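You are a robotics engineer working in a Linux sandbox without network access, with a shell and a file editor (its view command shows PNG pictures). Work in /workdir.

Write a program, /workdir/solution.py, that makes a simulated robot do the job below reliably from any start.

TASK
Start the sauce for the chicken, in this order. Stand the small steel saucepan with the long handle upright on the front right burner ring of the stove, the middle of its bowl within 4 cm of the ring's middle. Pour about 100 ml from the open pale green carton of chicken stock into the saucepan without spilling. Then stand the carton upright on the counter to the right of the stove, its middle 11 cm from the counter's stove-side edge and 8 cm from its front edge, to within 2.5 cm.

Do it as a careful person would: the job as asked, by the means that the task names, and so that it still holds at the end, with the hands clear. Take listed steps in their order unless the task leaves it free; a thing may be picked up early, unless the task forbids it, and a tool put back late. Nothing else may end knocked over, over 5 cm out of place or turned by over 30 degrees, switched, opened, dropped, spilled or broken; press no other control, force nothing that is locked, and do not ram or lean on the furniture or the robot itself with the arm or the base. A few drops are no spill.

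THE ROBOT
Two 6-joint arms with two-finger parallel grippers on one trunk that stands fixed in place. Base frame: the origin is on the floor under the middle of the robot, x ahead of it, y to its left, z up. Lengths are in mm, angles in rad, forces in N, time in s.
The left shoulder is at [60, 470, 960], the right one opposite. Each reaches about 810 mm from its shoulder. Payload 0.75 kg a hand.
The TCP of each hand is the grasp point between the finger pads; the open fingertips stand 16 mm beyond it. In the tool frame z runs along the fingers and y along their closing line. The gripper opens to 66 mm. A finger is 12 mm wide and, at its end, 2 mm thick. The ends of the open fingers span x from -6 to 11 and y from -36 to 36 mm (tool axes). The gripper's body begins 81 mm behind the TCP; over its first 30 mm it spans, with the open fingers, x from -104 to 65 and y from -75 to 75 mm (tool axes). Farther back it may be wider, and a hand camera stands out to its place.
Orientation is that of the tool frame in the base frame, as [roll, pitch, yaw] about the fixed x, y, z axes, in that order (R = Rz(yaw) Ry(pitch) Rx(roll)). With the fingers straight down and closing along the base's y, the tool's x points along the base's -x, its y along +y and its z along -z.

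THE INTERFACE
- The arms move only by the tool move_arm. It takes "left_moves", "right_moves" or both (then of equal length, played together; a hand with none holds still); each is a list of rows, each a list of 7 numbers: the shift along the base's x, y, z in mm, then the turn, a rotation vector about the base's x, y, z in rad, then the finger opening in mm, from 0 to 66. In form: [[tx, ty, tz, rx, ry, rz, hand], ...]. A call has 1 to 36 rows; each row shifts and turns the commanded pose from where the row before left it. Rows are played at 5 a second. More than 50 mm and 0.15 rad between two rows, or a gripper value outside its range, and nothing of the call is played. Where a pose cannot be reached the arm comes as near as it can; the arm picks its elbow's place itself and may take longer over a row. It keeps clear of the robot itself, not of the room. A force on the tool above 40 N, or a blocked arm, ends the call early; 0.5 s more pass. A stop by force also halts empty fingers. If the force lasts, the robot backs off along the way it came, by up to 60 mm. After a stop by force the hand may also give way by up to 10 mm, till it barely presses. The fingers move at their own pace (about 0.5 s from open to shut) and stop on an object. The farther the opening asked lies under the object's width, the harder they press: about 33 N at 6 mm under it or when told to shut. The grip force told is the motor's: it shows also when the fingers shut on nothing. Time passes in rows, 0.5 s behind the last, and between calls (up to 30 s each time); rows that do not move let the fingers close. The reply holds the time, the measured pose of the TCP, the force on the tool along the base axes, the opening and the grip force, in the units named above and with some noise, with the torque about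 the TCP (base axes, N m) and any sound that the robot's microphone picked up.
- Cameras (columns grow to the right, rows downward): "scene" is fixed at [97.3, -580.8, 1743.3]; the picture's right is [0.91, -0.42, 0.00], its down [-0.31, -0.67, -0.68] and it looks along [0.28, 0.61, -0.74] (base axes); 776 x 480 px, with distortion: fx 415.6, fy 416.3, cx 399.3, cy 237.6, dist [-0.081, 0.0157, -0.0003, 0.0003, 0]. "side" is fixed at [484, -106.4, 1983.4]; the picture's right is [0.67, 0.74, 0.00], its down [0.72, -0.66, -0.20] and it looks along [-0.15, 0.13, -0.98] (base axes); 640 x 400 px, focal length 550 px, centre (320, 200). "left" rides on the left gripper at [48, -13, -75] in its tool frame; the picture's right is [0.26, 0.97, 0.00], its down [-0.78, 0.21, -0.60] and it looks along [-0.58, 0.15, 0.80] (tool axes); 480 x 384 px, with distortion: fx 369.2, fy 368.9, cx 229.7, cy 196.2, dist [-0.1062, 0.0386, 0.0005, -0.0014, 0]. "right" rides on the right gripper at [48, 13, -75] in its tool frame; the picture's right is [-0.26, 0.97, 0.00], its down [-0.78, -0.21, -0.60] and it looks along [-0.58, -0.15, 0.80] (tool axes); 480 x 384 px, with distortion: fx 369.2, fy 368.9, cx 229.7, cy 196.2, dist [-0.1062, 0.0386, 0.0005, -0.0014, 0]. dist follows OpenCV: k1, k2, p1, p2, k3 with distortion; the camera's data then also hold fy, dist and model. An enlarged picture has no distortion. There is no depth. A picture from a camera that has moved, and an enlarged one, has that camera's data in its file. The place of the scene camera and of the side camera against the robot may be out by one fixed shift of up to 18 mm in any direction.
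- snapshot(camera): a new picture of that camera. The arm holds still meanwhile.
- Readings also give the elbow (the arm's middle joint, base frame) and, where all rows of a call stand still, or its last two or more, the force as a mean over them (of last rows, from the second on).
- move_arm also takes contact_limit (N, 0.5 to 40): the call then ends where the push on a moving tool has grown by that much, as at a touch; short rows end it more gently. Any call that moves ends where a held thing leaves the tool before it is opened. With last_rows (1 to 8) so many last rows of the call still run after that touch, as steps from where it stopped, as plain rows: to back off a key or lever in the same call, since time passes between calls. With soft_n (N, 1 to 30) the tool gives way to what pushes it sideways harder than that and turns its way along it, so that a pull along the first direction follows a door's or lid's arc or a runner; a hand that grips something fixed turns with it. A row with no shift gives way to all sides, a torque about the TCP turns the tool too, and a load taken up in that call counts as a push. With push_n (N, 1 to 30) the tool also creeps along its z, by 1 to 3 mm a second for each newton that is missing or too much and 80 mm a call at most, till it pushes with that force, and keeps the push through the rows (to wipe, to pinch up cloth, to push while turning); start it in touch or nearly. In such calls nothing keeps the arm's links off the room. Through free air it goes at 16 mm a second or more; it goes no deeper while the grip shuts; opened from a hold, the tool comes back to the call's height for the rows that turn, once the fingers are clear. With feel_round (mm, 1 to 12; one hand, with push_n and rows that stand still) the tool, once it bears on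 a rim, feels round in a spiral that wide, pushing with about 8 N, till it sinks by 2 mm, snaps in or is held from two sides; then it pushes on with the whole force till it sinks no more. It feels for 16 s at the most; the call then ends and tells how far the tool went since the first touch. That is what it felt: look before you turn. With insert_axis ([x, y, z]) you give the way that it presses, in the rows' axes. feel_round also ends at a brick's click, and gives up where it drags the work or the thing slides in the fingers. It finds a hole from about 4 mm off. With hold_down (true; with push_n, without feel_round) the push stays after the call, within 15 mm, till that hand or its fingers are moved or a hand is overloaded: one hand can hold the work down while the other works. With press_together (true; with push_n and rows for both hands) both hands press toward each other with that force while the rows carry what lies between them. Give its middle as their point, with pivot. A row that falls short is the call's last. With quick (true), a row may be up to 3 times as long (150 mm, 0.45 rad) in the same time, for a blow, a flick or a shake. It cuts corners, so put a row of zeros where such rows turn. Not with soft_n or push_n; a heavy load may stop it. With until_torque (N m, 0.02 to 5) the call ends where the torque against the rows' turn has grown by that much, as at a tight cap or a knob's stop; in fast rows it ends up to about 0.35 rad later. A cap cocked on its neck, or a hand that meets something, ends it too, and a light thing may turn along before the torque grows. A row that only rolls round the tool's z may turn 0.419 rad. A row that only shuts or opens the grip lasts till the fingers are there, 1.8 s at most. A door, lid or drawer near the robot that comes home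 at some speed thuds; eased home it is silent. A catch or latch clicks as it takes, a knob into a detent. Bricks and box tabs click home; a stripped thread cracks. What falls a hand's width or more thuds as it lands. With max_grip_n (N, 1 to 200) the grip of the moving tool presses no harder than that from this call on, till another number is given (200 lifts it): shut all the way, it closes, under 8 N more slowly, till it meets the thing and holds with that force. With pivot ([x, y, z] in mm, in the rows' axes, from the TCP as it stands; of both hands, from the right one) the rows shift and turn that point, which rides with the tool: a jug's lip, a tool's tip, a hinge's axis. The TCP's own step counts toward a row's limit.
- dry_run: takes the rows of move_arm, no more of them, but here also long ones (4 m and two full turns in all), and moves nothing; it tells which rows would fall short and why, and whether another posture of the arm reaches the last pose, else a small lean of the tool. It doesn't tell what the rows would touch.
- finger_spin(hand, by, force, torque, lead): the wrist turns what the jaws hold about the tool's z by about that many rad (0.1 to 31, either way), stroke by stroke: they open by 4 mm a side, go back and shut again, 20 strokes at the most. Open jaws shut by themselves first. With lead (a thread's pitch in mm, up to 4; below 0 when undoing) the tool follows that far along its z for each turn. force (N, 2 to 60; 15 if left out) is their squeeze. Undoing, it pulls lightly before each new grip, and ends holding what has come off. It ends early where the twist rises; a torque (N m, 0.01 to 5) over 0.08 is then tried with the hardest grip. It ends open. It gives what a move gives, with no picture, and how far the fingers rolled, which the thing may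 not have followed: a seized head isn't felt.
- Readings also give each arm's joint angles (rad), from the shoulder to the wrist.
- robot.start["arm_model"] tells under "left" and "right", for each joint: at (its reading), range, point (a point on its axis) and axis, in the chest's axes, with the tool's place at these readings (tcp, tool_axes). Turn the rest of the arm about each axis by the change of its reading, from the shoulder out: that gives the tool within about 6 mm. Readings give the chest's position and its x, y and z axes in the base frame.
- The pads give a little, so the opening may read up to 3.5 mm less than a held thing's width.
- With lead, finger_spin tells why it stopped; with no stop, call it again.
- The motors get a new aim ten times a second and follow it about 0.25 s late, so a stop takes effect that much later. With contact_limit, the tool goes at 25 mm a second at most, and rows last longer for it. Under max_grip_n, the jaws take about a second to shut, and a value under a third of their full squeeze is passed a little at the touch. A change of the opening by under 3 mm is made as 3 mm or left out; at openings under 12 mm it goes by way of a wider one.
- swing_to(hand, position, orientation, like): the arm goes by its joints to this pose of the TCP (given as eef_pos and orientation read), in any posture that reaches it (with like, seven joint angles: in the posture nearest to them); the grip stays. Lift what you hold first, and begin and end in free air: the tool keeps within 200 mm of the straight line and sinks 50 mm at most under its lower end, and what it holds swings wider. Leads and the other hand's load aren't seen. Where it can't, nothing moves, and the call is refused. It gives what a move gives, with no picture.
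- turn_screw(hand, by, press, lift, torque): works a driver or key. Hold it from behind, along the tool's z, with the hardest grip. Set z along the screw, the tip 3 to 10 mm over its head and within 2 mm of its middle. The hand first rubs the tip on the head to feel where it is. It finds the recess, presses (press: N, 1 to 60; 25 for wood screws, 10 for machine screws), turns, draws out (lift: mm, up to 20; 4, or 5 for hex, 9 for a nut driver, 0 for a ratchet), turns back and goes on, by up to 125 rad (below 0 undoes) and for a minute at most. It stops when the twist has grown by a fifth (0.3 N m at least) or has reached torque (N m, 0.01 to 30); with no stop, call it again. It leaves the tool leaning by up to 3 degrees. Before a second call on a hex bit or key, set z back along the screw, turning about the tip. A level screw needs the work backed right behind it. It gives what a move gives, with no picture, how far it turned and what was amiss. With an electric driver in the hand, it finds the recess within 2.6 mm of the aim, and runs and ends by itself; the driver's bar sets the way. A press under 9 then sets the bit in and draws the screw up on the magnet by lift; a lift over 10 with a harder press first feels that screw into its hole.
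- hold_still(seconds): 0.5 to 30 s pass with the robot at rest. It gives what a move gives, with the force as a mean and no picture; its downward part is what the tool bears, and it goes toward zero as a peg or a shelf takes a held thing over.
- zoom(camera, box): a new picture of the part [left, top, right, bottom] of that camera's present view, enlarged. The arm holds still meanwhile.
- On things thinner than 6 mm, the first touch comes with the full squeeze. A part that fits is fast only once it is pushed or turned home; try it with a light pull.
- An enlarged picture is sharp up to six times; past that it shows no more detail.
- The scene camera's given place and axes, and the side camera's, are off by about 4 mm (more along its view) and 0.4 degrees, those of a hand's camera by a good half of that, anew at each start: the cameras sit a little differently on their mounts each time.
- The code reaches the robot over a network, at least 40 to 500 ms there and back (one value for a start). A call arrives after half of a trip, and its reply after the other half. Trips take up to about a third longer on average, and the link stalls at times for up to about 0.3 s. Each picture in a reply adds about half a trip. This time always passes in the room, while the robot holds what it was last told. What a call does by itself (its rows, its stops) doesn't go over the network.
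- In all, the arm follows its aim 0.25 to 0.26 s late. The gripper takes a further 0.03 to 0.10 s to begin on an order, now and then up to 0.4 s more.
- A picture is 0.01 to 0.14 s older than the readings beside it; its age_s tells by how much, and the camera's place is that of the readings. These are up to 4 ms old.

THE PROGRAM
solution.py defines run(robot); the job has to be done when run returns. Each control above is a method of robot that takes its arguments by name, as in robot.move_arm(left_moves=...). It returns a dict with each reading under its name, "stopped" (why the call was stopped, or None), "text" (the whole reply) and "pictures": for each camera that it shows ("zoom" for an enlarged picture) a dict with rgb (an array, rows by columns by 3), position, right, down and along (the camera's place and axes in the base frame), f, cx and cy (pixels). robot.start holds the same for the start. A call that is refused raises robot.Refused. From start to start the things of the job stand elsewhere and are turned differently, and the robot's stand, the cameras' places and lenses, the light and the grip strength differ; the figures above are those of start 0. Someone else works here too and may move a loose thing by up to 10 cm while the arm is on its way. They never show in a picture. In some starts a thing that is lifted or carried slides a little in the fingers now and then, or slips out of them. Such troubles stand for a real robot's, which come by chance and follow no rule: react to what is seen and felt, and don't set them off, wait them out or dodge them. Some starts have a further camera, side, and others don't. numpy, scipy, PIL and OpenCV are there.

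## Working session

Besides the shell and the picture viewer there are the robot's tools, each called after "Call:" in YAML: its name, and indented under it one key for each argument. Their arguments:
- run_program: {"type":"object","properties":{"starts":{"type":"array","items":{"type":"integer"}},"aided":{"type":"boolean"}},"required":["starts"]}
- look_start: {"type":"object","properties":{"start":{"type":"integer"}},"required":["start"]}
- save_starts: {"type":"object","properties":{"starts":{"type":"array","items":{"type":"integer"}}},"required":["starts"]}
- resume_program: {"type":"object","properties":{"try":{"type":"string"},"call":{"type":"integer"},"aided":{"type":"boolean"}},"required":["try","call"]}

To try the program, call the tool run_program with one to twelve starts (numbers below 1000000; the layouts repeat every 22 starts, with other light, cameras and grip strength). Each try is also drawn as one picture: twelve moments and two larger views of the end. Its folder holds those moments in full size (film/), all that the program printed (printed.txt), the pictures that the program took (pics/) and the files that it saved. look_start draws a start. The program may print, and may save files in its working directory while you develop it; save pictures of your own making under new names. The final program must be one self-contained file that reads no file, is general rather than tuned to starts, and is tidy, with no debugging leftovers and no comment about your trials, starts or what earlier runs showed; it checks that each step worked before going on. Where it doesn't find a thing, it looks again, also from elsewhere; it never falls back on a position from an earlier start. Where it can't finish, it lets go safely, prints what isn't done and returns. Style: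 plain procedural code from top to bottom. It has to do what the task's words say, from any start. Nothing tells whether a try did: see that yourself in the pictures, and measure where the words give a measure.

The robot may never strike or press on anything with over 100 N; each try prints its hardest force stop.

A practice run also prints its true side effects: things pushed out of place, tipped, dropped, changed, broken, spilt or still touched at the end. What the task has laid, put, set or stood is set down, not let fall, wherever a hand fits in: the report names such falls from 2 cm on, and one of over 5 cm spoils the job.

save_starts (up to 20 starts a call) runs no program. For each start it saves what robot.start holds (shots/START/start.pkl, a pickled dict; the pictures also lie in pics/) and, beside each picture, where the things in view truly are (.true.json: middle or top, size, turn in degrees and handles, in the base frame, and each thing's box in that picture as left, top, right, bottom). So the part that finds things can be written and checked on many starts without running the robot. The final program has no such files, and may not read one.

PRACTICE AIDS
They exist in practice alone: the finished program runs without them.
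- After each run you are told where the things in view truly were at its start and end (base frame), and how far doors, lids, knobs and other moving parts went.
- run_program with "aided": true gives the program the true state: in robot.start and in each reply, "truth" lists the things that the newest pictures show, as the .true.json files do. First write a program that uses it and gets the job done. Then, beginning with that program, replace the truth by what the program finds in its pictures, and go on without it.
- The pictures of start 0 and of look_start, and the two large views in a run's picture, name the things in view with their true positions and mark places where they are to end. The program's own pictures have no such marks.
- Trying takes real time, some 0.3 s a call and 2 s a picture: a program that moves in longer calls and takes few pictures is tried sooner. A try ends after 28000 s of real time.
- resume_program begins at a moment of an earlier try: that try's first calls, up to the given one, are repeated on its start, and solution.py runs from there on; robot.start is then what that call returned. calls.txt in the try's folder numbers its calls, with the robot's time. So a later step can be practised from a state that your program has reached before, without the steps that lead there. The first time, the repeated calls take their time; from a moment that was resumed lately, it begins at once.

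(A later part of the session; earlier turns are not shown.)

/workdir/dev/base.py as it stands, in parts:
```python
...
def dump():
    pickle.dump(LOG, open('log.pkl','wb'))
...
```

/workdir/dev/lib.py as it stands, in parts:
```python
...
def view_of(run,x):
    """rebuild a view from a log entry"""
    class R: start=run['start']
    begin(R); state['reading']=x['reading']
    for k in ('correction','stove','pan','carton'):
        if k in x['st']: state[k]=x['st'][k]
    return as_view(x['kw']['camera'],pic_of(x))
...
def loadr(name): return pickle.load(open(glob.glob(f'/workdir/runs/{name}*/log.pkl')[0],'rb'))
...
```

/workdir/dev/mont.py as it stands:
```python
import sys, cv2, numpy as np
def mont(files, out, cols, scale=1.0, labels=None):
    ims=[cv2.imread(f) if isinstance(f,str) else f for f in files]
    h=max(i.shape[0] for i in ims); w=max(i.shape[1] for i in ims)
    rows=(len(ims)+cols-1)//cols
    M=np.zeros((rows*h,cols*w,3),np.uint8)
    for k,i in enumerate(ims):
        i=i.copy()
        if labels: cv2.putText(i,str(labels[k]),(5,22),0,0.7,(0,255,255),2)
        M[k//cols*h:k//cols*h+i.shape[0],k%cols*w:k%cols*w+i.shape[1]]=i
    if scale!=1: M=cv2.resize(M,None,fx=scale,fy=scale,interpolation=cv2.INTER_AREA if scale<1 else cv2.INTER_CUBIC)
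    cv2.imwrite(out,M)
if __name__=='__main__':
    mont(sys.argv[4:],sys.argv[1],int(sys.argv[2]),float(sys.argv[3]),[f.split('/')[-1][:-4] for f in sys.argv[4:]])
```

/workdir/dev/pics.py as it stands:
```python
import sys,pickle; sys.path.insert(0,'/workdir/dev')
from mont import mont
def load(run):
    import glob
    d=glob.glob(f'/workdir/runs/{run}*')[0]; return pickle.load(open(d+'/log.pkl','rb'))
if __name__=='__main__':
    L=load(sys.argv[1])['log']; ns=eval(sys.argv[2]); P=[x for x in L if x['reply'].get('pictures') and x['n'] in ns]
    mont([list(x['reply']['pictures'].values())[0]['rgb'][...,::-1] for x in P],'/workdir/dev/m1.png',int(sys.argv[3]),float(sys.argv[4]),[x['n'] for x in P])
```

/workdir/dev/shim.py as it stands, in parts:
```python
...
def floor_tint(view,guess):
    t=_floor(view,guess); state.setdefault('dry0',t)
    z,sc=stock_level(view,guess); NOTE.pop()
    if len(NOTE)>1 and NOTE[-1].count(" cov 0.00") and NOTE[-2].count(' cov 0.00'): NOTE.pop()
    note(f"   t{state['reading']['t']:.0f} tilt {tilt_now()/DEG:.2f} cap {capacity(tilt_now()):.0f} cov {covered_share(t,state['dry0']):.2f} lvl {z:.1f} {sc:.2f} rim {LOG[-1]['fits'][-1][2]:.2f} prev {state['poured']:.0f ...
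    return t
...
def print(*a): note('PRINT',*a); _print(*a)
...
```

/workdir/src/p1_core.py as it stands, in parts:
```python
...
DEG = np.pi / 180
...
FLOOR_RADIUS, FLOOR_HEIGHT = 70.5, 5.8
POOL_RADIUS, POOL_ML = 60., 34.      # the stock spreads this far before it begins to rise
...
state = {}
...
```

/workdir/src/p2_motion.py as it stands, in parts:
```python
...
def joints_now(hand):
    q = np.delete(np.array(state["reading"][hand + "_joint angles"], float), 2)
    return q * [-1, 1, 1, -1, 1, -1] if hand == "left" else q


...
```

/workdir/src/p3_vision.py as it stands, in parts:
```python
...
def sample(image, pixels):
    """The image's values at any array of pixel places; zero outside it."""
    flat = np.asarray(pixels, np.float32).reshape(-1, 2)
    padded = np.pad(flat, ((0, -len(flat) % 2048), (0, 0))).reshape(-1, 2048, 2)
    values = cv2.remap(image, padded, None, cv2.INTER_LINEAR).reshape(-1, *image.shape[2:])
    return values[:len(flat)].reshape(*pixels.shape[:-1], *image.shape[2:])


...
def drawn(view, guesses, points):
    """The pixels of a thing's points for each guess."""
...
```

```bash
cd /workdir && export OMP_NUM_THREADS=1 && cat > dev/t33.py <<'E'
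exec(open('/workdir/dev/lib.py').read())
import os
np.set_printoptions(precision=3)
for name in sorted(os.listdir('/workdir/runs')):
    if not name.startswith(tuple(sys.argv[1].split(','))): continue
    R=loadr(name); L=[x for x in R['log'] if x['tag']=='watch_pan' and x.get('fits')]
    T=[]
    for x in L:
        v=view_of(R,x); t=floor_tint(v,x['fits'][-1][1]); T.append(t[np.isfinite(t)])
    first=[k for k,t in enumerate(T) if (t>0.2).mean()>0.05][0]
    dry=np.array([np.percentile(t,[50,90,97,99.5]) for t in T[1:first-1]]).max(0)
    wet=np.array([np.percentile(t,[1,5,15,50]) for t in T[-3:]]).min(0)
    print(name,len(T),len(T[-1]),'dry0',np.percentile(T[1],[50,90,97]),'dry max 50/90/97/99.5',dry,'wet min 1/5/15/50',wet)
E
python3 dev/t33.py 017,015_start3,015_start9
```

```text
Traceback (most recent call last):
  File "/workdir/dev/t33.py", line 10, in <module>
    first=[k for k,t in enumerate(T) if (t>0.2).mean()>0.05][0]
          ~~~~~~~~~~~~~~~~~~~~~~~~~~~~~~~~~~~~~~~~~~~~~~~~~~^^^
IndexError: list index out of range
```

```bash
cd /workdir && export OMP_NUM_THREADS=1 && sed -i 's/(t>0.2).mean()>0.05\]\[0\]/(t>0.12).mean()>0.1][0]/' dev/t33.py && python3 dev/t33.py 017;  python3 dev/t33.py 015_start3,015_start9
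```

```text
017_start44 32 1982 dry0 [0.024 0.034 0.038] dry max 50/90/97/99.5 [0.024 0.035 0.043 0.048] wet min 1/5/15/50 [0.109 0.114 0.138 0.153]
017_start45 35 1896 dry0 [0.046 0.091 0.095] dry max 50/90/97/99.5 [0.046 0.095 0.097 0.098] wet min 1/5/15/50 [0.113 0.119 0.146 0.166]
017_start50 33 1740 dry0 [0.035 0.044 0.053] dry max 50/90/97/99.5 [0.035 0.044 0.053 0.063] wet min 1/5/15/50 [0.114 0.12  0.141 0.149]
017_start52 32 1915 dry0 [0.03  0.077 0.085] dry max 50/90/97/99.5 [0.03  0.081 0.089 0.092] wet min 1/5/15/50 [0.043 0.114 0.123 0.157]
017_start54 33 1361 dry0 [0.03  0.049 0.068] dry max 50/90/97/99.5 [0.031 0.05  0.069 0.076] wet min 1/5/15/50 [0.127 0.132 0.136 0.141]
017_start58 32 1996 dry0 [0.029 0.037 0.045] dry max 50/90/97/99.5 [0.029 0.037 0.045 0.047] wet min 1/5/15/50 [0.106 0.112 0.138 0.153]
017_start59 34 1874 dry0 [0.029 0.043 0.046] dry max 50/90/97/99.5 [0.03  0.043 0.047 0.05 ] wet min 1/5/15/50 [0.113 0.119 0.147 0.161]
017_start64 32 2014 dry0 [0.039 0.057 0.062] dry max 50/90/97/99.5 [0.039 0.057 0.063 0.068] wet min 1/5/15/50 [0.121 0.125 0.132 0.141]
015_start3 33 1870 dry0 [0.025 0.032 0.033] dry max 50/90/97/99.5 [0.025 0.072 0.108 0.136] wet min 1/5/15/50 [0.116 0.127 0.143 0.151]
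015_start9 30 1981 dry0 [0.04  0.046 0.047] dry max 50/90/97/99.5 [0.04  0.046 0.047 0.057] wet min 1/5/15/50 [0.102 0.13  0.136 0.148]
```

```bash
cd /workdir && export OMP_NUM_THREADS=1 && cat > dev/t34.py <<'E'
exec(open('/workdir/dev/lib.py').read())
import os
def floor_rgb(view, guess):
    xs, ys = np.meshgrid(*[np.linspace(-POOL_RADIUS, POOL_RADIUS, 61)] * 2)
    points = np.column_stack([xs.ravel(), ys.ravel(), np.full(xs.size, FLOOR_HEIGHT + 2)])
    t=floor_tint(view,guess); c=sample(view['image'],drawn(view,guess,points)[0]).reshape(61,61,3); c[np.isnan(t)]=np.nan
    return c
D={}
for name in sorted(os.listdir('/workdir/runs')):
    if not name.startswith(tuple(sys.argv[1].split(','))): continue
    R=loadr(name); L=[x for x in R['log'] if x['tag']=='watch_pan' and x.get('fits')]
    D[name]=np.array([floor_rgb(view_of(R,x),x['fits'][-1][1]) for x in L])
pickle.dump(D,open('/workdir/dev/floors_%s.pkl'%sys.argv[1][:3],'wb'))
rows=[np.hstack([np.nan_to_num(c) for c in [F[1]]+list(F[-15:])]) for F in D.values()]
cv2.imwrite('/workdir/dev/m1.png',cv2.resize(np.vstack(rows)[...,::-1].astype(np.uint8),None,fx=1.7,fy=1.7))
E
python3 dev/t34.py 017,015_start3,015_start9
```

```text
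(no output)
```

View /workdir/dev/m1.png

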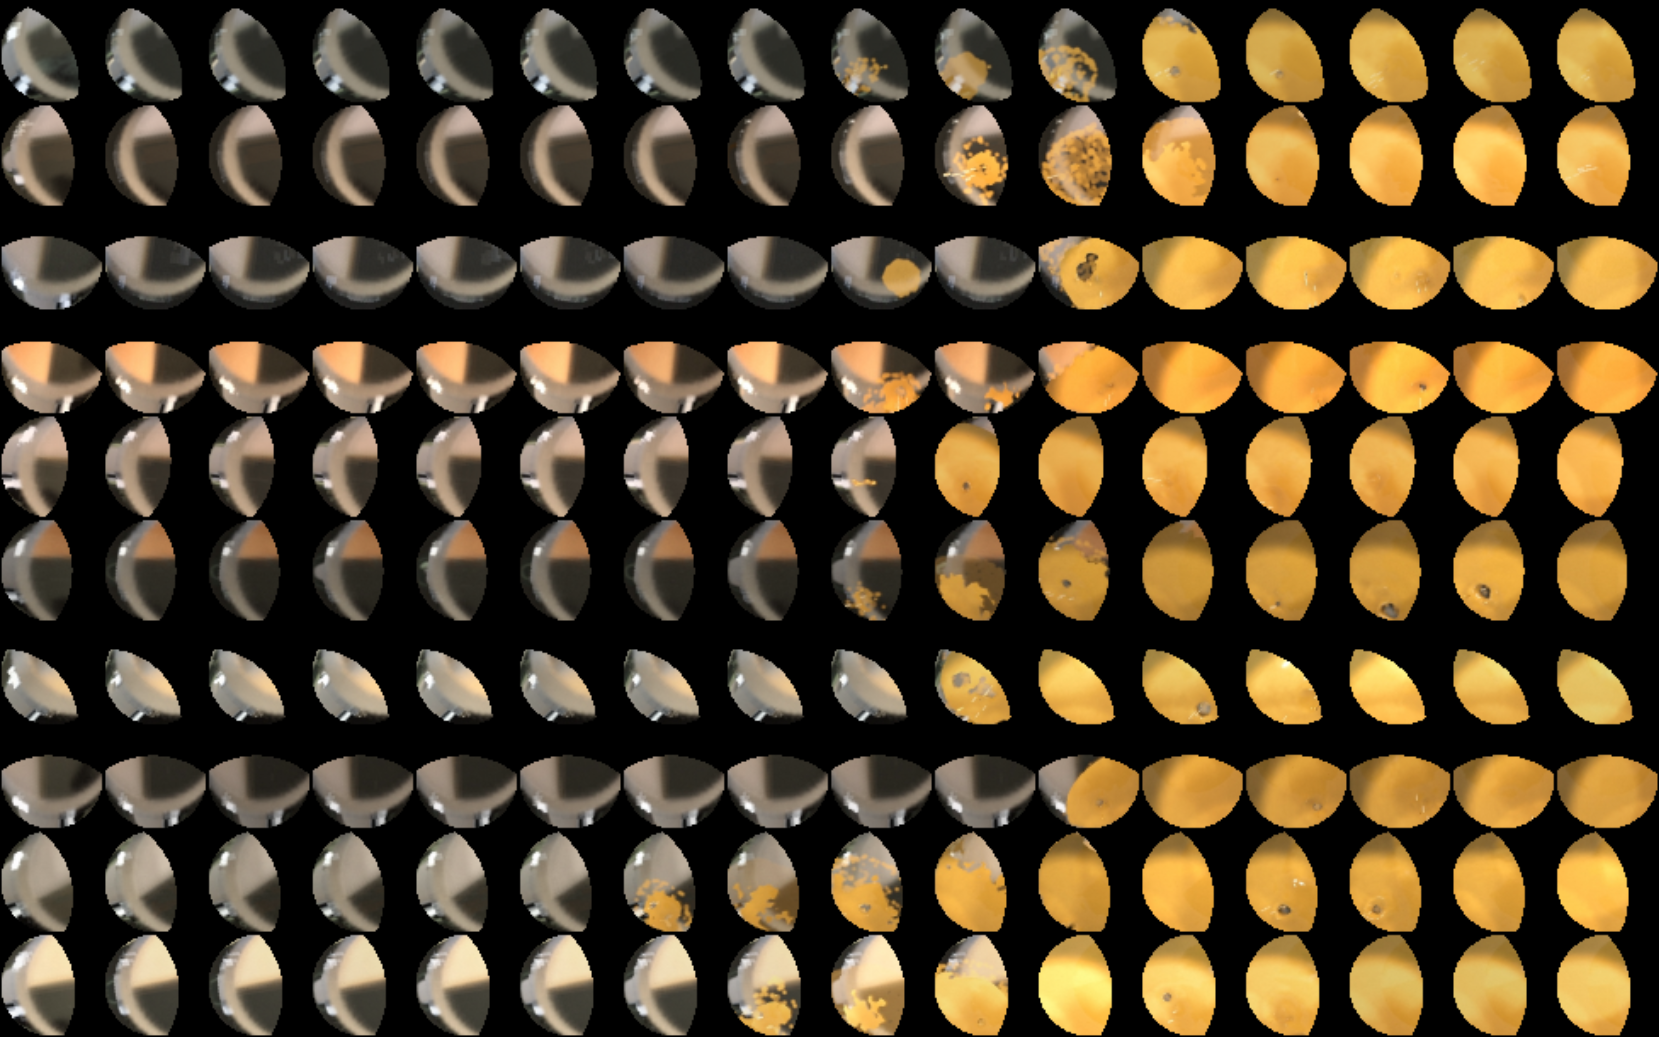

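```bash
cd /workdir && export OMP_NUM_THREADS=1 && cat > dev/t35.py <<'E'
import pickle,numpy as np,sys
np.set_printoptions(precision=2,suppress=True,linewidth=200)
D=pickle.load(open('/workdir/dev/floors_017.pkl','rb'))
M={'old':lambda c:(c[...,1]-c[...,2])/(c.sum(-1)+150)*5,
   'log15':lambda c:np.log((c[...,1]+15)/(c[...,2]+15)),
   'log30':lambda c:np.log((c[...,1]+30)/(c[...,2]+30)),
   'gb/g':lambda c:(c[...,1]-c[...,2])/(c[...,1]+30)*1.5,
   'gb-rg':lambda c:np.log((c[...,1]+20)/(c[...,2]+20))-0.4*np.log((c[...,0]+20)/(c[...,1]+20))}
for m,f in M.items():
    print(m)
    for name,F in D.items():
        T=[f(c)[np.isfinite(c[...,0])] for c in F]; O=[M['old'](c)[np.isfinite(c[...,0])]/5 for c in F]
        first=[k for k,t in enumerate(O) if (t>0.12).mean()>0.03][0]
        dry=np.array([np.percentile(t,[10,50,90,98]) for t in T[1:first-1]]).max(0)
        wet=np.array([np.percentile(t,[5,15,50]) for t in T[-3:]]).min(0)
        print('  ',name,'dry',dry,'wet',wet,'gap %.2f'%(wet[0]-dry[-1]), np.nanmedian(F[-1].reshape(-1,3),0).round() if m=='old' else '')
E
python3 dev/t35.py
```

```text
old
   015_start3 dry [0.04 0.13 0.16 0.17] wet [0.64 0.72 0.76] gap 0.47 [219. 169.  72.]
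   015_start9 dry [0.11 0.2  0.23 0.24] wet [0.65 0.68 0.74] gap 0.41 [242. 177.  77.]
   017_start44 dry [0.03 0.12 0.17 0.23] wet [0.57 0.69 0.77] gap 0.34 [242. 183.  79.]
   017_start45 dry [0.15 0.23 0.47 0.49] wet [0.6  0.73 0.83] gap 0.11 [254. 174.  64.]
   017_start50 dry [0.09 0.17 0.22 0.29] wet [0.6  0.71 0.74] gap 0.31 [249. 181.  79.]
   017_start52 dry [0.07 0.15 0.41 0.45] wet [0.57 0.61 0.78] gap 0.12 [214. 157.  61.]
   017_start54 dry [0.04 0.16 0.25 0.36] wet [0.66 0.68 0.7 ] gap 0.30 [229. 192.  97.]
   017_start58 dry [0.07 0.14 0.19 0.23] wet [0.56 0.69 0.77] gap 0.33 [215. 157.  64.]
   017_start59 dry [0.11 0.15 0.22 0.24] wet [0.59 0.73 0.8 ] gap 0.35 [254. 193.  81.]
   017_start64 dry [0.09 0.2  0.29 0.32] wet [0.62 0.66 0.71] gap 0.30 [242. 197.  97.]
log15
   015_start3 dry [0.03 0.1  0.13 0.15] wet [0.59 0.64 0.72] gap 0.44 
   015_start9 dry [0.08 0.18 0.21 0.22] wet [0.56 0.6  0.69] gap 0.34 
   017_start44 dry [0.03 0.11 0.14 0.19] wet [0.52 0.64 0.71] gap 0.33 
   017_start45 dry [0.12 0.21 0.39 0.42] wet [0.61 0.74 0.83] gap 0.19 
   017_start50 dry [0.06 0.15 0.2  0.25] wet [0.58 0.64 0.7 ] gap 0.32 
   017_start52 dry [0.06 0.14 0.37 0.41] wet [0.56 0.62 0.77] gap 0.15 
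   017_start54 dry [0.04 0.13 0.19 0.28] wet [0.55 0.58 0.61] gap 0.28 
   017_start58 dry [0.06 0.12 0.18 0.21] wet [0.55 0.7  0.75] gap 0.34 
   017_start59 dry [0.08 0.12 0.2  0.22] wet [0.58 0.71 0.78] gap 0.36 
   017_start64 dry [0.08 0.17 0.21 0.25] wet [0.55 0.57 0.62] gap 0.30 
log30
   015_start3 dry [0.03 0.09 0.11 0.12] wet [0.52 0.57 0.64] gap 0.39 
   015_start9 dry [0.07 0.15 0.17 0.18] wet [0.51 0.54 0.62] gap 0.33 
   017_start44 dry [0.02 0.09 0.12 0.17] wet [0.45 0.57 0.64] gap 0.29 
   017_start45 dry [0.1  0.17 0.36 0.38] wet [0.52 0.65 0.74] gap 0.14 
   017_start50 dry [0.06 0.13 0.17 0.22] wet [0.5  0.58 0.63] gap 0.28 
   017_start52 dry [0.05 0.12 0.33 0.37] wet [0.48 0.52 0.68] gap 0.11 
   017_start54 dry [0.03 0.11 0.18 0.26] wet [0.51 0.53 0.55] gap 0.25 
   017_start58 dry [0.05 0.11 0.14 0.18] wet [0.47 0.6  0.67] gap 0.29 
   017_start59 dry [0.07 0.11 0.16 0.19] wet [0.5  0.62 0.69] gap 0.31 
   017_start64 dry [0.07 0.14 0.2  0.23] wet [0.5  0.52 0.56] gap 0.27 
gb/g
   015_start3 dry [0.04 0.13 0.16 0.17] wet [0.61 0.65 0.71] gap 0.43 
   015_start9 dry [0.11 0.21 0.24 0.25] wet [0.6  0.63 0.69] gap 0.35 
   017_start44 dry [0.04 0.13 0.17 0.23] wet [0.55 0.65 0.71] gap 0.31 
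   017_start45 dry [0.15 0.24 0.46 0.48] wet [0.61 0.72 0.78] gap 0.13 
   017_start50 dry [0.09 0.18 0.23 0.3 ] wet [0.59 0.66 0.7 ] gap 0.29 
   017_start52 dry [0.08 0.16 0.42 0.46] wet [0.57 0.61 0.74] gap 0.11 
   017_start54 dry [0.05 0.16 0.24 0.34] wet [0.6  0.61 0.64] gap 0.26 
   017_start58 dry [0.07 0.15 0.2  0.24] wet [0.56 0.68 0.73] gap 0.32 
   017_start59 dry [0.11 0.15 0.23 0.25] wet [0.59 0.69 0.75] gap 0.33 
   017_start64 dry [0.1  0.2  0.27 0.31] wet [0.59 0.61 0.64] gap 0.28 
gb-rg
   015_start3 dry [0.03 0.09 0.12 0.15] wet [0.48 0.54 0.59] gap 0.34 
   015_start9 dry [0.04 0.12 0.15 0.16] wet [0.47 0.5  0.56] gap 0.31 
   017_start44 dry [0.02 0.08 0.12 0.14] wet [0.42 0.53 0.58] gap 0.29 
   017_start45 dry [0.07 0.13 0.29 0.3 ] wet [0.44 0.57 0.66] gap 0.14 
   017_start50 dry [0.03 0.1  0.14 0.18] wet [0.45 0.52 0.57] gap 0.27 
   017_start52 dry [0.04 0.11 0.23 0.26] wet [0.43 0.48 0.63] gap 0.16 
   017_start54 dry [0.03 0.1  0.16 0.22] wet [0.49 0.51 0.52] gap 0.27 
   017_start58 dry [0.03 0.08 0.14 0.17] wet [0.42 0.56 0.61] gap 0.26 
   017_start59 dry [0.06 0.09 0.16 0.18] wet [0.46 0.57 0.64] gap 0.28 
   017_start64 dry [0.05 0.13 0.19 0.2 ] wet [0.47 0.49 0.52] gap 0.27 
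```

```bash
cd /workdir && export OMP_NUM_THREADS=1 && cat > dev/t35.py <<'E'
import pickle,numpy as np,sys,cv2
np.set_printoptions(precision=2,suppress=True,linewidth=200)
D=pickle.load(open('/workdir/dev/floors_017.pkl','rb'))
old=lambda c:(c[...,1]-c[...,2])/(c.sum(-1)+150)
new=lambda c:np.log((c[...,1]+15)/(c[...,2]+15))
def cs(tint,dry):
    m=cv2.dilate((np.nan_to_num(dry)>0.09).astype(np.uint8),np.ones((7,7)))>0; u=np.isfinite(tint+dry)&~m; return (tint[u]>0.11).mean()
def cn(tint,dry,a,lo,hi):
    th=np.clip(cv2.dilate(np.nan_to_num(dry),np.ones((5,5)))+a,lo,hi); u=np.isfinite(tint); return (tint>th)[u].mean()
for name,F in D.items():
    print(name); G=F[-10:]
    print('   ',np.array([cs(old(c),old(F[1])) for c in G]))
    for p in ((0.15,0.38,0.55),(0.2,0.44,0.55),(0.25,0.45,0.52)):
        print('   ',np.array([cn(new(c),new(F[1]),*p) for c in G]),'dry max %.3f'%max(cn(new(c),new(F[1]),*p) for c in F[1:-12]))
E
python3 dev/t35.py
```

```text
015_start3
    [0.   0.   0.03 0.09 0.14 0.9  0.99 0.99 1.   1.  ]
    [0.   0.   0.07 0.13 0.23 0.92 1.   1.   1.   1.  ] dry max 0.000
    [0.   0.   0.05 0.11 0.18 0.9  0.99 1.   1.   1.  ] dry max 0.000
    [0.   0.   0.04 0.11 0.17 0.9  0.99 0.99 1.   1.  ] dry max 0.000
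015_start9
    [0.   0.   0.   0.23 0.46 0.75 0.99 1.   1.   0.99]
    [0.   0.   0.   0.29 0.6  0.82 1.   1.   1.   0.99] dry max 0.000
    [0.   0.   0.   0.26 0.53 0.77 0.99 1.   1.   0.99] dry max 0.000
    [0.   0.   0.   0.25 0.52 0.77 0.99 1.   1.   0.99] dry max 0.000
017_start44
    [0.   0.   0.14 0.   0.7  1.   0.99 1.   1.   0.98]
    [0.   0.   0.19 0.   0.75 1.   1.   1.   1.   1.  ] dry max 0.000
    [0.   0.   0.17 0.   0.73 1.   0.99 1.   1.   1.  ] dry max 0.000
    [0.   0.   0.16 0.   0.73 1.   0.99 1.   1.   1.  ] dry max 0.000
017_start45
    [0.   0.   0.27 0.09 0.89 1.   1.   1.   1.   1.  ]
    [0.   0.   0.26 0.08 0.78 1.   1.   1.   1.   1.  ] dry max 0.000
    [0.   0.   0.24 0.08 0.77 1.   1.   1.   1.   1.  ] dry max 0.000
    [0.   0.   0.23 0.07 0.77 1.   1.   1.   1.   1.  ] dry max 0.000
017_start50
    [0.   0.   0.01 0.93 1.   1.   1.   1.   1.   1.  ]
    [0.   0.   0.02 0.94 1.   1.   1.   1.   1.   1.  ] dry max 0.000
    [0.   0.   0.02 0.94 1.   1.   1.   1.   1.   1.  ] dry max 0.000
    [0.   0.   0.02 0.94 1.   1.   1.   1.   1.   1.  ] dry max 0.000
017_start52
    [0.   0.   0.05 0.32 0.76 0.96 0.99 0.97 0.98 0.99]
    [0.   0.   0.1  0.54 0.76 0.95 1.   0.98 0.99 0.99] dry max 0.000
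    [0.   0.   0.08 0.51 0.75 0.95 0.99 0.98 0.99 0.98] dry max 0.000
    [0.   0.   0.08 0.5  0.75 0.96 0.99 0.98 0.99 1.  ] dry max 0.000
017_start54
    [0.   0.   0.   0.74 1.   0.96 0.98 1.   1.   1.  ]
    [0.   0.   0.   0.8  1.   0.98 0.98 1.   1.   1.  ] dry max 0.000
    [0.   0.   0.   0.76 1.   0.97 0.98 1.   1.   1.  ] dry max 0.000
    [0.   0.   0.   0.75 1.   0.96 0.98 1.   1.   1.  ] dry max 0.000
017_start58
    [0.   0.   0.   0.   0.65 1.   0.97 0.98 1.   0.96]
    [0.   0.   0.   0.   0.66 1.   1.   1.   1.   1.  ] dry max 0.000
    [0.   0.   0.   0.   0.66 1.   1.   1.   1.   1.  ] dry max 0.000
    [0.   0.   0.   0.   0.66 1.   1.   1.   1.   1.  ] dry max 0.000
017_start59
    [0.23 0.21 0.46 0.75 0.98 1.   0.98 0.99 1.   1.  ]
    [0.28 0.36 0.52 0.78 0.99 1.   0.99 1.   1.   1.  ] dry max 0.000
    [0.26 0.33 0.49 0.76 0.99 1.   0.99 1.   1.   1.  ] dry max 0.000
    [0.25 0.31 0.48 0.76 0.99 1.   0.98 1.   1.   1.  ] dry max 0.000
017_start64
    [0.   0.22 0.23 0.62 1.   0.99 1.   1.   1.   1.  ]
    [0.   0.26 0.41 0.63 1.   0.99 1.   1.   1.   1.  ] dry max 0.000
    [0.   0.24 0.37 0.62 1.   0.99 1.   1.   1.   1.  ] dry max 0.000
    [0.   0.23 0.35 0.61 1.   0.99 1.   1.   1.   1.  ] dry max 0.000
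```

```bash
cd /workdir && export OMP_NUM_THREADS=1 && cat > dev/t36.py <<'E'
exec(open('/workdir/dev/lib.py').read())
def mv(name,a,b):
    for x in loadr(name)['log']:
        if x['call']=='move_arm' and a<=x['n']<=b:
            h='left' if 'left_moves' in x['kw'] else 'right'; r=np.array(x['kw'][h+'_moves']); y=x['reply']; state['reading']=y
            print(x['n'],len(r),r[:,:3].sum(0).round(0),(r[:,3:6].sum(0)/DEG).round(0),(np.array(y[h+'_eef_pos'])-x['reading'][h+'_eef_pos']).round(0),np.round(y[h+'_wrist_force']),y[h+'_torque'],joints_now(h).round(2))
if __name__=='__main__': mv(sys.argv[1],int(sys.argv[2]),int(sys.argv[3]))
E
python3 dev/t36.py 017_start59 68 74; python3 dev/t36.py 017_start59 101 118;  echo; python3 dev/t36.py 017_start52 34 46; echo;  python3 dev/t36.py 017_start64 41 50
```

```text
68 4 [ -2.  -2. -29.] [-0.  1. -0.] [ -1.  -2. -29.] [-2.  1.  4.] [0.06, -0.11, 0.11] [-0.4   0.67  1.01 -0.79  1.14 -1.5 ]
69 1 [-1. -0. -6.] [-0. -0.  0.] [-1. -0. -8.] [ 7. -2.  6.] [0.18, 0.27, -0.27] [-0.4   0.67  1.04 -0.8   1.11 -1.48]
70 3 [0. 0. 0.] [0. 0. 0.] [-0.  0. -3.] [4. 0. 4.] [0.19, 0.3, -0.38] [-0.4   0.67  1.05 -0.8   1.11 -1.47]
71 4 [-8. -8. 27.] [-0.  0.  4.] [-6. -7.  1.] [ 27. -10.  -0.] [0.21, 0.26, -0.44] [-0.43  0.64  1.08 -0.76  1.07 -1.58]
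72 5 [-13. -34.  26.] [-1. -2.  7.] [-15. -36.  11.] [ 25. -14.  -7.] [0.63, 0.43, -0.28] [-0.53  0.59  1.13 -0.68  0.92 -1.75]
73 5 [ -9. -32.  15.] [-1. -1.  7.] [ -4. -20.  -0.] [-3.  1. -2.] [0.44, -0.19, 0.22] [-0.59  0.59  1.13 -0.59  0.83 -1.89]
74 1 [ 0.  0. -4.] [0. 0. 0.] [-1. -0. -2.] [ 7. -4.  3.] [0.48, 0.3, -0.28] [-0.59  0.59  1.14 -0.6   0.83 -1.89]
101 1 [ 2. -1. -9.] [0. 0. 0.] [  1.  -1. -14.] [-19.  11.  -4.] [-0.04, -0.29, 0.2] [-0.54  0.7   0.99 -0.72  1.04 -1.99]
102 2 [1. 0. 4.] [-0. -0.  0.] [ 0. -0. -0.] [-14.   8.  -2.] [0.0, 0.07, -0.04] [-0.54  0.7   0.99 -0.72  1.04 -1.99]
103 2 [0. 0. 4.] [-0. -0.  0.] [ 1. -0.  2.] [1. 0. 1.] [0.2, 0.26, -0.26] [-0.54  0.7   0.98 -0.72  1.04 -1.99]
104 3 [0. 0. 0.] [0. 0. 0.] [ 1. -0.  0.] [-5.  3.  0.] [-0.15, -0.09, 0.18] [-0.54  0.7   0.98 -0.72  1.04 -1.99]
105 4 [-6. -5. 27.] [ 0. -0.  3.] [-4. -1. -0.] [ 1.  2. -7.] [0.11, 0.31, -0.3] [-0.55  0.7   0.97 -0.66  1.05 -2.09]
106 5 [ -7. -24.  27.] [-2. -2.  3.] [ -8. -25.  18.] [ -4.   4. -14.] [0.73, 0.54, -0.32] [-0.61  0.68  0.95 -0.61  0.99 -2.19]
107 4 [ -4. -18.   9.] [-1. -0.  3.] [ -2. -19.  15.] [ -9.   8. -13.] [0.76, 0.55, -0.29] [-0.65  0.68  0.91 -0.56  0.95 -2.3 ]
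108 4 [ -6. -19.  -6.] [-0.  0.  3.] [ -9. -20.   2.] [-17.  16. -12.] [0.79, 0.63, -0.27] [-0.7   0.68  0.91 -0.51  0.89 -2.38]
109 3 [ -1. -15.  -9.] [0. 1. 2.] [ -0. -15.   1.] [-25.  23. -12.] [0.63, 0.39, -0.13] [-0.73  0.72  0.83 -0.45  0.9  -2.48]
110 2 [-0. -0. -7.] [ 0.  0. -0.] [ 2.  0. -3.] [ 3. -1.  1.] [0.91, 0.62, -0.22] [-0.73  0.72  0.83 -0.44  0.9  -2.49]
111 2 [-1. -0. -5.] [ 0.  1. -0.] [-1. -1. -2.] [ 3. -1.  0.] [0.68, 0.21, 0.03] [-0.73  0.73  0.83 -0.45  0.9  -2.49]
112 2 [-1.  1. -3.] [ 0.  0. -0.] [-2.  1. -9.] [-2.  2. -3.] [0.83, 0.64, -0.2] [-0.73  0.74  0.83 -0.45  0.91 -2.49]
113 1 [ 0.  0. -4.] [0. 0. 0.] [ 1. -0. -1.] [ 8. -6.  2.] [1.03, 0.49, -0.19] [-0.73  0.74  0.84 -0.45  0.9  -2.48]
114 1 [ 0.  0. -4.] [0. 0. 0.] [-1.  0. -6.] [ 4. -3.  0.] [1.02, 0.48, -0.22] [-0.73  0.74  0.86 -0.46  0.88 -2.47]
115 1 [ 0.  0. -4.] [0. 0. 0.] [-0.  0. -4.] [ 7. -7.  1.] [0.99, 0.5, -0.23] [-0.73  0.74  0.87 -0.46  0.87 -2.46]
116 1 [ 0.  0. -4.] [0. 0. 0.] [-0.  0. -4.] [ 9. -6.  2.] [1.01, 0.48, -0.19] [-0.73  0.74  0.89 -0.47  0.86 -2.45]
117 1 [ 0.  0. -4.] [0. 0. 0.] [-0. -0. -4.] [11. -8.  2.] [0.73, 0.45, -0.22] [-0.73  0.74  0.9  -0.48  0.84 -2.44]
118 3 [0. 0. 0.] [0. 0. 0.] [-0.  1. -1.] [-8.  7. -3.] [-0.16, -0.11, 0.08] [-0.73  0.74  0.9  -0.47  0.85 -2.44]

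34 5 [ -2.  -3. -34.] [-1.  2. -1.] [ -2.  -2. -35.] [6. 2. 6.] [0.05, 0.23, -0.23] [ 0.13  0.48  1.31 -0.76  1.47 -1.35]
35 2 [  0.  -1. -12.] [-0.  0. -0.] [  0.  -2. -12.] [4. 1. 6.] [0.04, 0.26, -0.23] [ 0.12  0.48  1.34 -0.77  1.44 -1.32]
36 3 [0. 0. 0.] [0. 0. 0.] [-0. -0. -2.] [-4.  0.  4.] [0.13, -0.07, -0.01] [ 0.12  0.49  1.34 -0.77  1.44 -1.32]
37 4 [-6. -8. 27.] [0. 0. 3.] [-4. -6.  6.] [23.  5. -1.] [-0.03, 0.23, -0.28] [ 0.11  0.47  1.34 -0.77  1.45 -1.4 ]
38 5 [-13. -35.  21.] [ 0. -3.  4.] [-13. -34.  14.] [23.  2. -6.] [0.83, 0.29, -0.3] [ 0.03  0.35  1.48 -0.77  1.3  -1.47]
39 4 [-11. -35.   7.] [-1. -0.  4.] [-10. -35.   8.] [23.  1. -4.] [0.75, 0.33, -0.26] [-0.05  0.28  1.57 -0.79  1.18 -1.56]
40 4 [-11. -34.  -1.] [-1.  0.  4.] [-11. -36.   1.] [22. -2. -5.] [0.44, 0.38, -0.16] [-0.14  0.23  1.64 -0.8   1.05 -1.65]
41 3 [ -8. -23.  -2.] [-0.  0.  3.] [ -9. -24.  -2.] [21. -4. -5.] [0.44, 0.44, -0.16] [-0.21  0.19  1.7  -0.8   0.95 -1.73]
42 1 [ 0.  0. -4.] [0. 0. 0.] [-1.  1. -3.] [20. -4. -4.] [0.71, 0.43, -0.22] [-0.21  0.19  1.71 -0.8   0.94 -1.73]
43 1 [ 0.  0. -4.] [0. 0. 0.] [-1.  0. -2.] [18. -2. -4.] [0.77, 0.43, -0.23] [-0.21  0.19  1.72 -0.8   0.94 -1.72]
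44 1 [ 0.  0. -4.] [0. 0. 0.] [ 0.  0. -1.] [16. -3. -3.] [0.78, 0.39, -0.26] [-0.21  0.19  1.72 -0.81  0.93 -1.7 ]
45 1 [ 0.  0. -4.] [0. 0. 0.] [-1.  0. -3.] [16. -2. -2.] [0.8, 0.4, -0.27] [-0.21  0.19  1.74 -0.82  0.92 -1.69]
46 1 [ 0.  0. -4.] [0. 0. 0.] [ 0.  0. -1.] [13. -2. -2.] [0.76, 0.39, -0.23] [-0.21  0.19  1.74 -0.82  0.91 -1.68]

41 2 [-1. -2. -1.] [ 0.  0. -0.] [ 0. -0. -2.] [0. 5. 8.] [0.27, 0.07, -0.18] [-0.14  0.19  1.82 -0.86  1.18 -1.32]
42 2 [-1. -2.  1.] [ 0.  0. -0.] [-1. -2.  0.] [4. 5. 7.] [0.21, 0.22, -0.33] [-0.14  0.2   1.82 -0.86  1.17 -1.32]
43 3 [0. 0. 0.] [0. 0. 0.] [ 0. -0.  0.] [3. 3. 6.] [0.17, 0.24, -0.26] [-0.14  0.2   1.82 -0.86  1.17 -1.33]
44 4 [ 1. -4. 27.] [ 0. -0.  2.] [-4. -2.  4.] [  5.   1. -11.] [0.44, 0.27, -0.29] [-0.16  0.2   1.79 -0.82  1.2  -1.42]
45 5 [ 11. -16.  24.] [-1. -3.  6.] [ 15. -17.  21.] [ 11.  -0. -10.] [0.62, 0.31, -0.41] [-0.2   0.16  1.78 -0.84  1.1  -1.51]
46 4 [  3. -15.   3.] [-1.  0.  6.] [  4. -17.   4.] [19. -4. -6.] [0.39, 0.45, -0.26] [-0.25  0.14  1.8  -0.85  0.99 -1.61]
47 4 [  5. -15.  -1.] [-0.  0.  5.] [  5. -15.  -1.] [19. -4. -6.] [0.39, 0.5, -0.27] [-0.3   0.13  1.81 -0.84  0.89 -1.72]
48 3 [  6. -13.   1.] [-0.  0.  4.] [  2. -12.  -0.] [  2.   1. -11.] [0.38, 0.59, -0.28] [-0.35  0.13  1.81 -0.81  0.82 -1.82]
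49 2 [ 3. -1.  1.] [-0. -0.  0.] [ 2. -1.  3.] [ -7.   3. -12.] [0.37, 0.27, 0.04] [-0.35  0.13  1.8  -0.81  0.81 -1.82]
50 2 [ 1.  0. -1.] [-0.  0. -0.] [ 1. -1.  4.] [-12.   1. -10.] [0.7, -0.09, 0.13] [-0.35  0.13  1.79 -0.81  0.82 -1.83]
```

```bash
cd /workdir && ls runs; for r in 008 009 010 011 012; do ls runs/${r}*/pics 2>/dev/null | grep right.png | tr '\n' ' '; echo; done; sed -n 1,12p runs/008*/calls.txt | cut -c1-150
```

```text
003_start0
004_start0
005_start0
006_start2
007_start0
008_start0
009_start0
010_start0
011_start1
011_start3
012_start3
013_start3
014_start3
015_start3
015_start8
015_start9
016_start9
017_start44
017_start45
017_start50
017_start52
017_start54
017_start58
017_start59
017_start64
000_right.png 038_right.png 044_right.png 048_right.png 057_right.png 060_right.png 063_right.png 065_right.png 068_right.png 073_right.png 075_right.png 083_right.png 086_right.png 088_right.png 142_right.png 

145_right.png 
000_right.png 009_right.png 016_right.png 033_right.png 039_right.png 098_right.png 104_right.png 144_right.png 149_right.png 190_right.png 208_right.png 211_right.png 229_right.png 232_right.png 000_right.png 010_right.png 016_right.png 166_right.png 169_right.png 

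1 3.8 s move_arm
2 4.9 s move_arm
3 6.1 s move_arm
4 7.2 s move_arm
5 8.4 s move_arm
6 8.6 s snapshot
7 10.5 s move_arm
8 11.7 s move_arm
9 12.8 s move_arm
10 14.0 s move_arm
11 15.7 s move_arm
12 17.3 s move_arm
```

```bash
cd /workdir && python3 dev/mont.py dev/m1.png 4 1 runs/008_start0/pics/{065,068,073,075,083,086,088,142}_right.png
```

```text
(no output)
```

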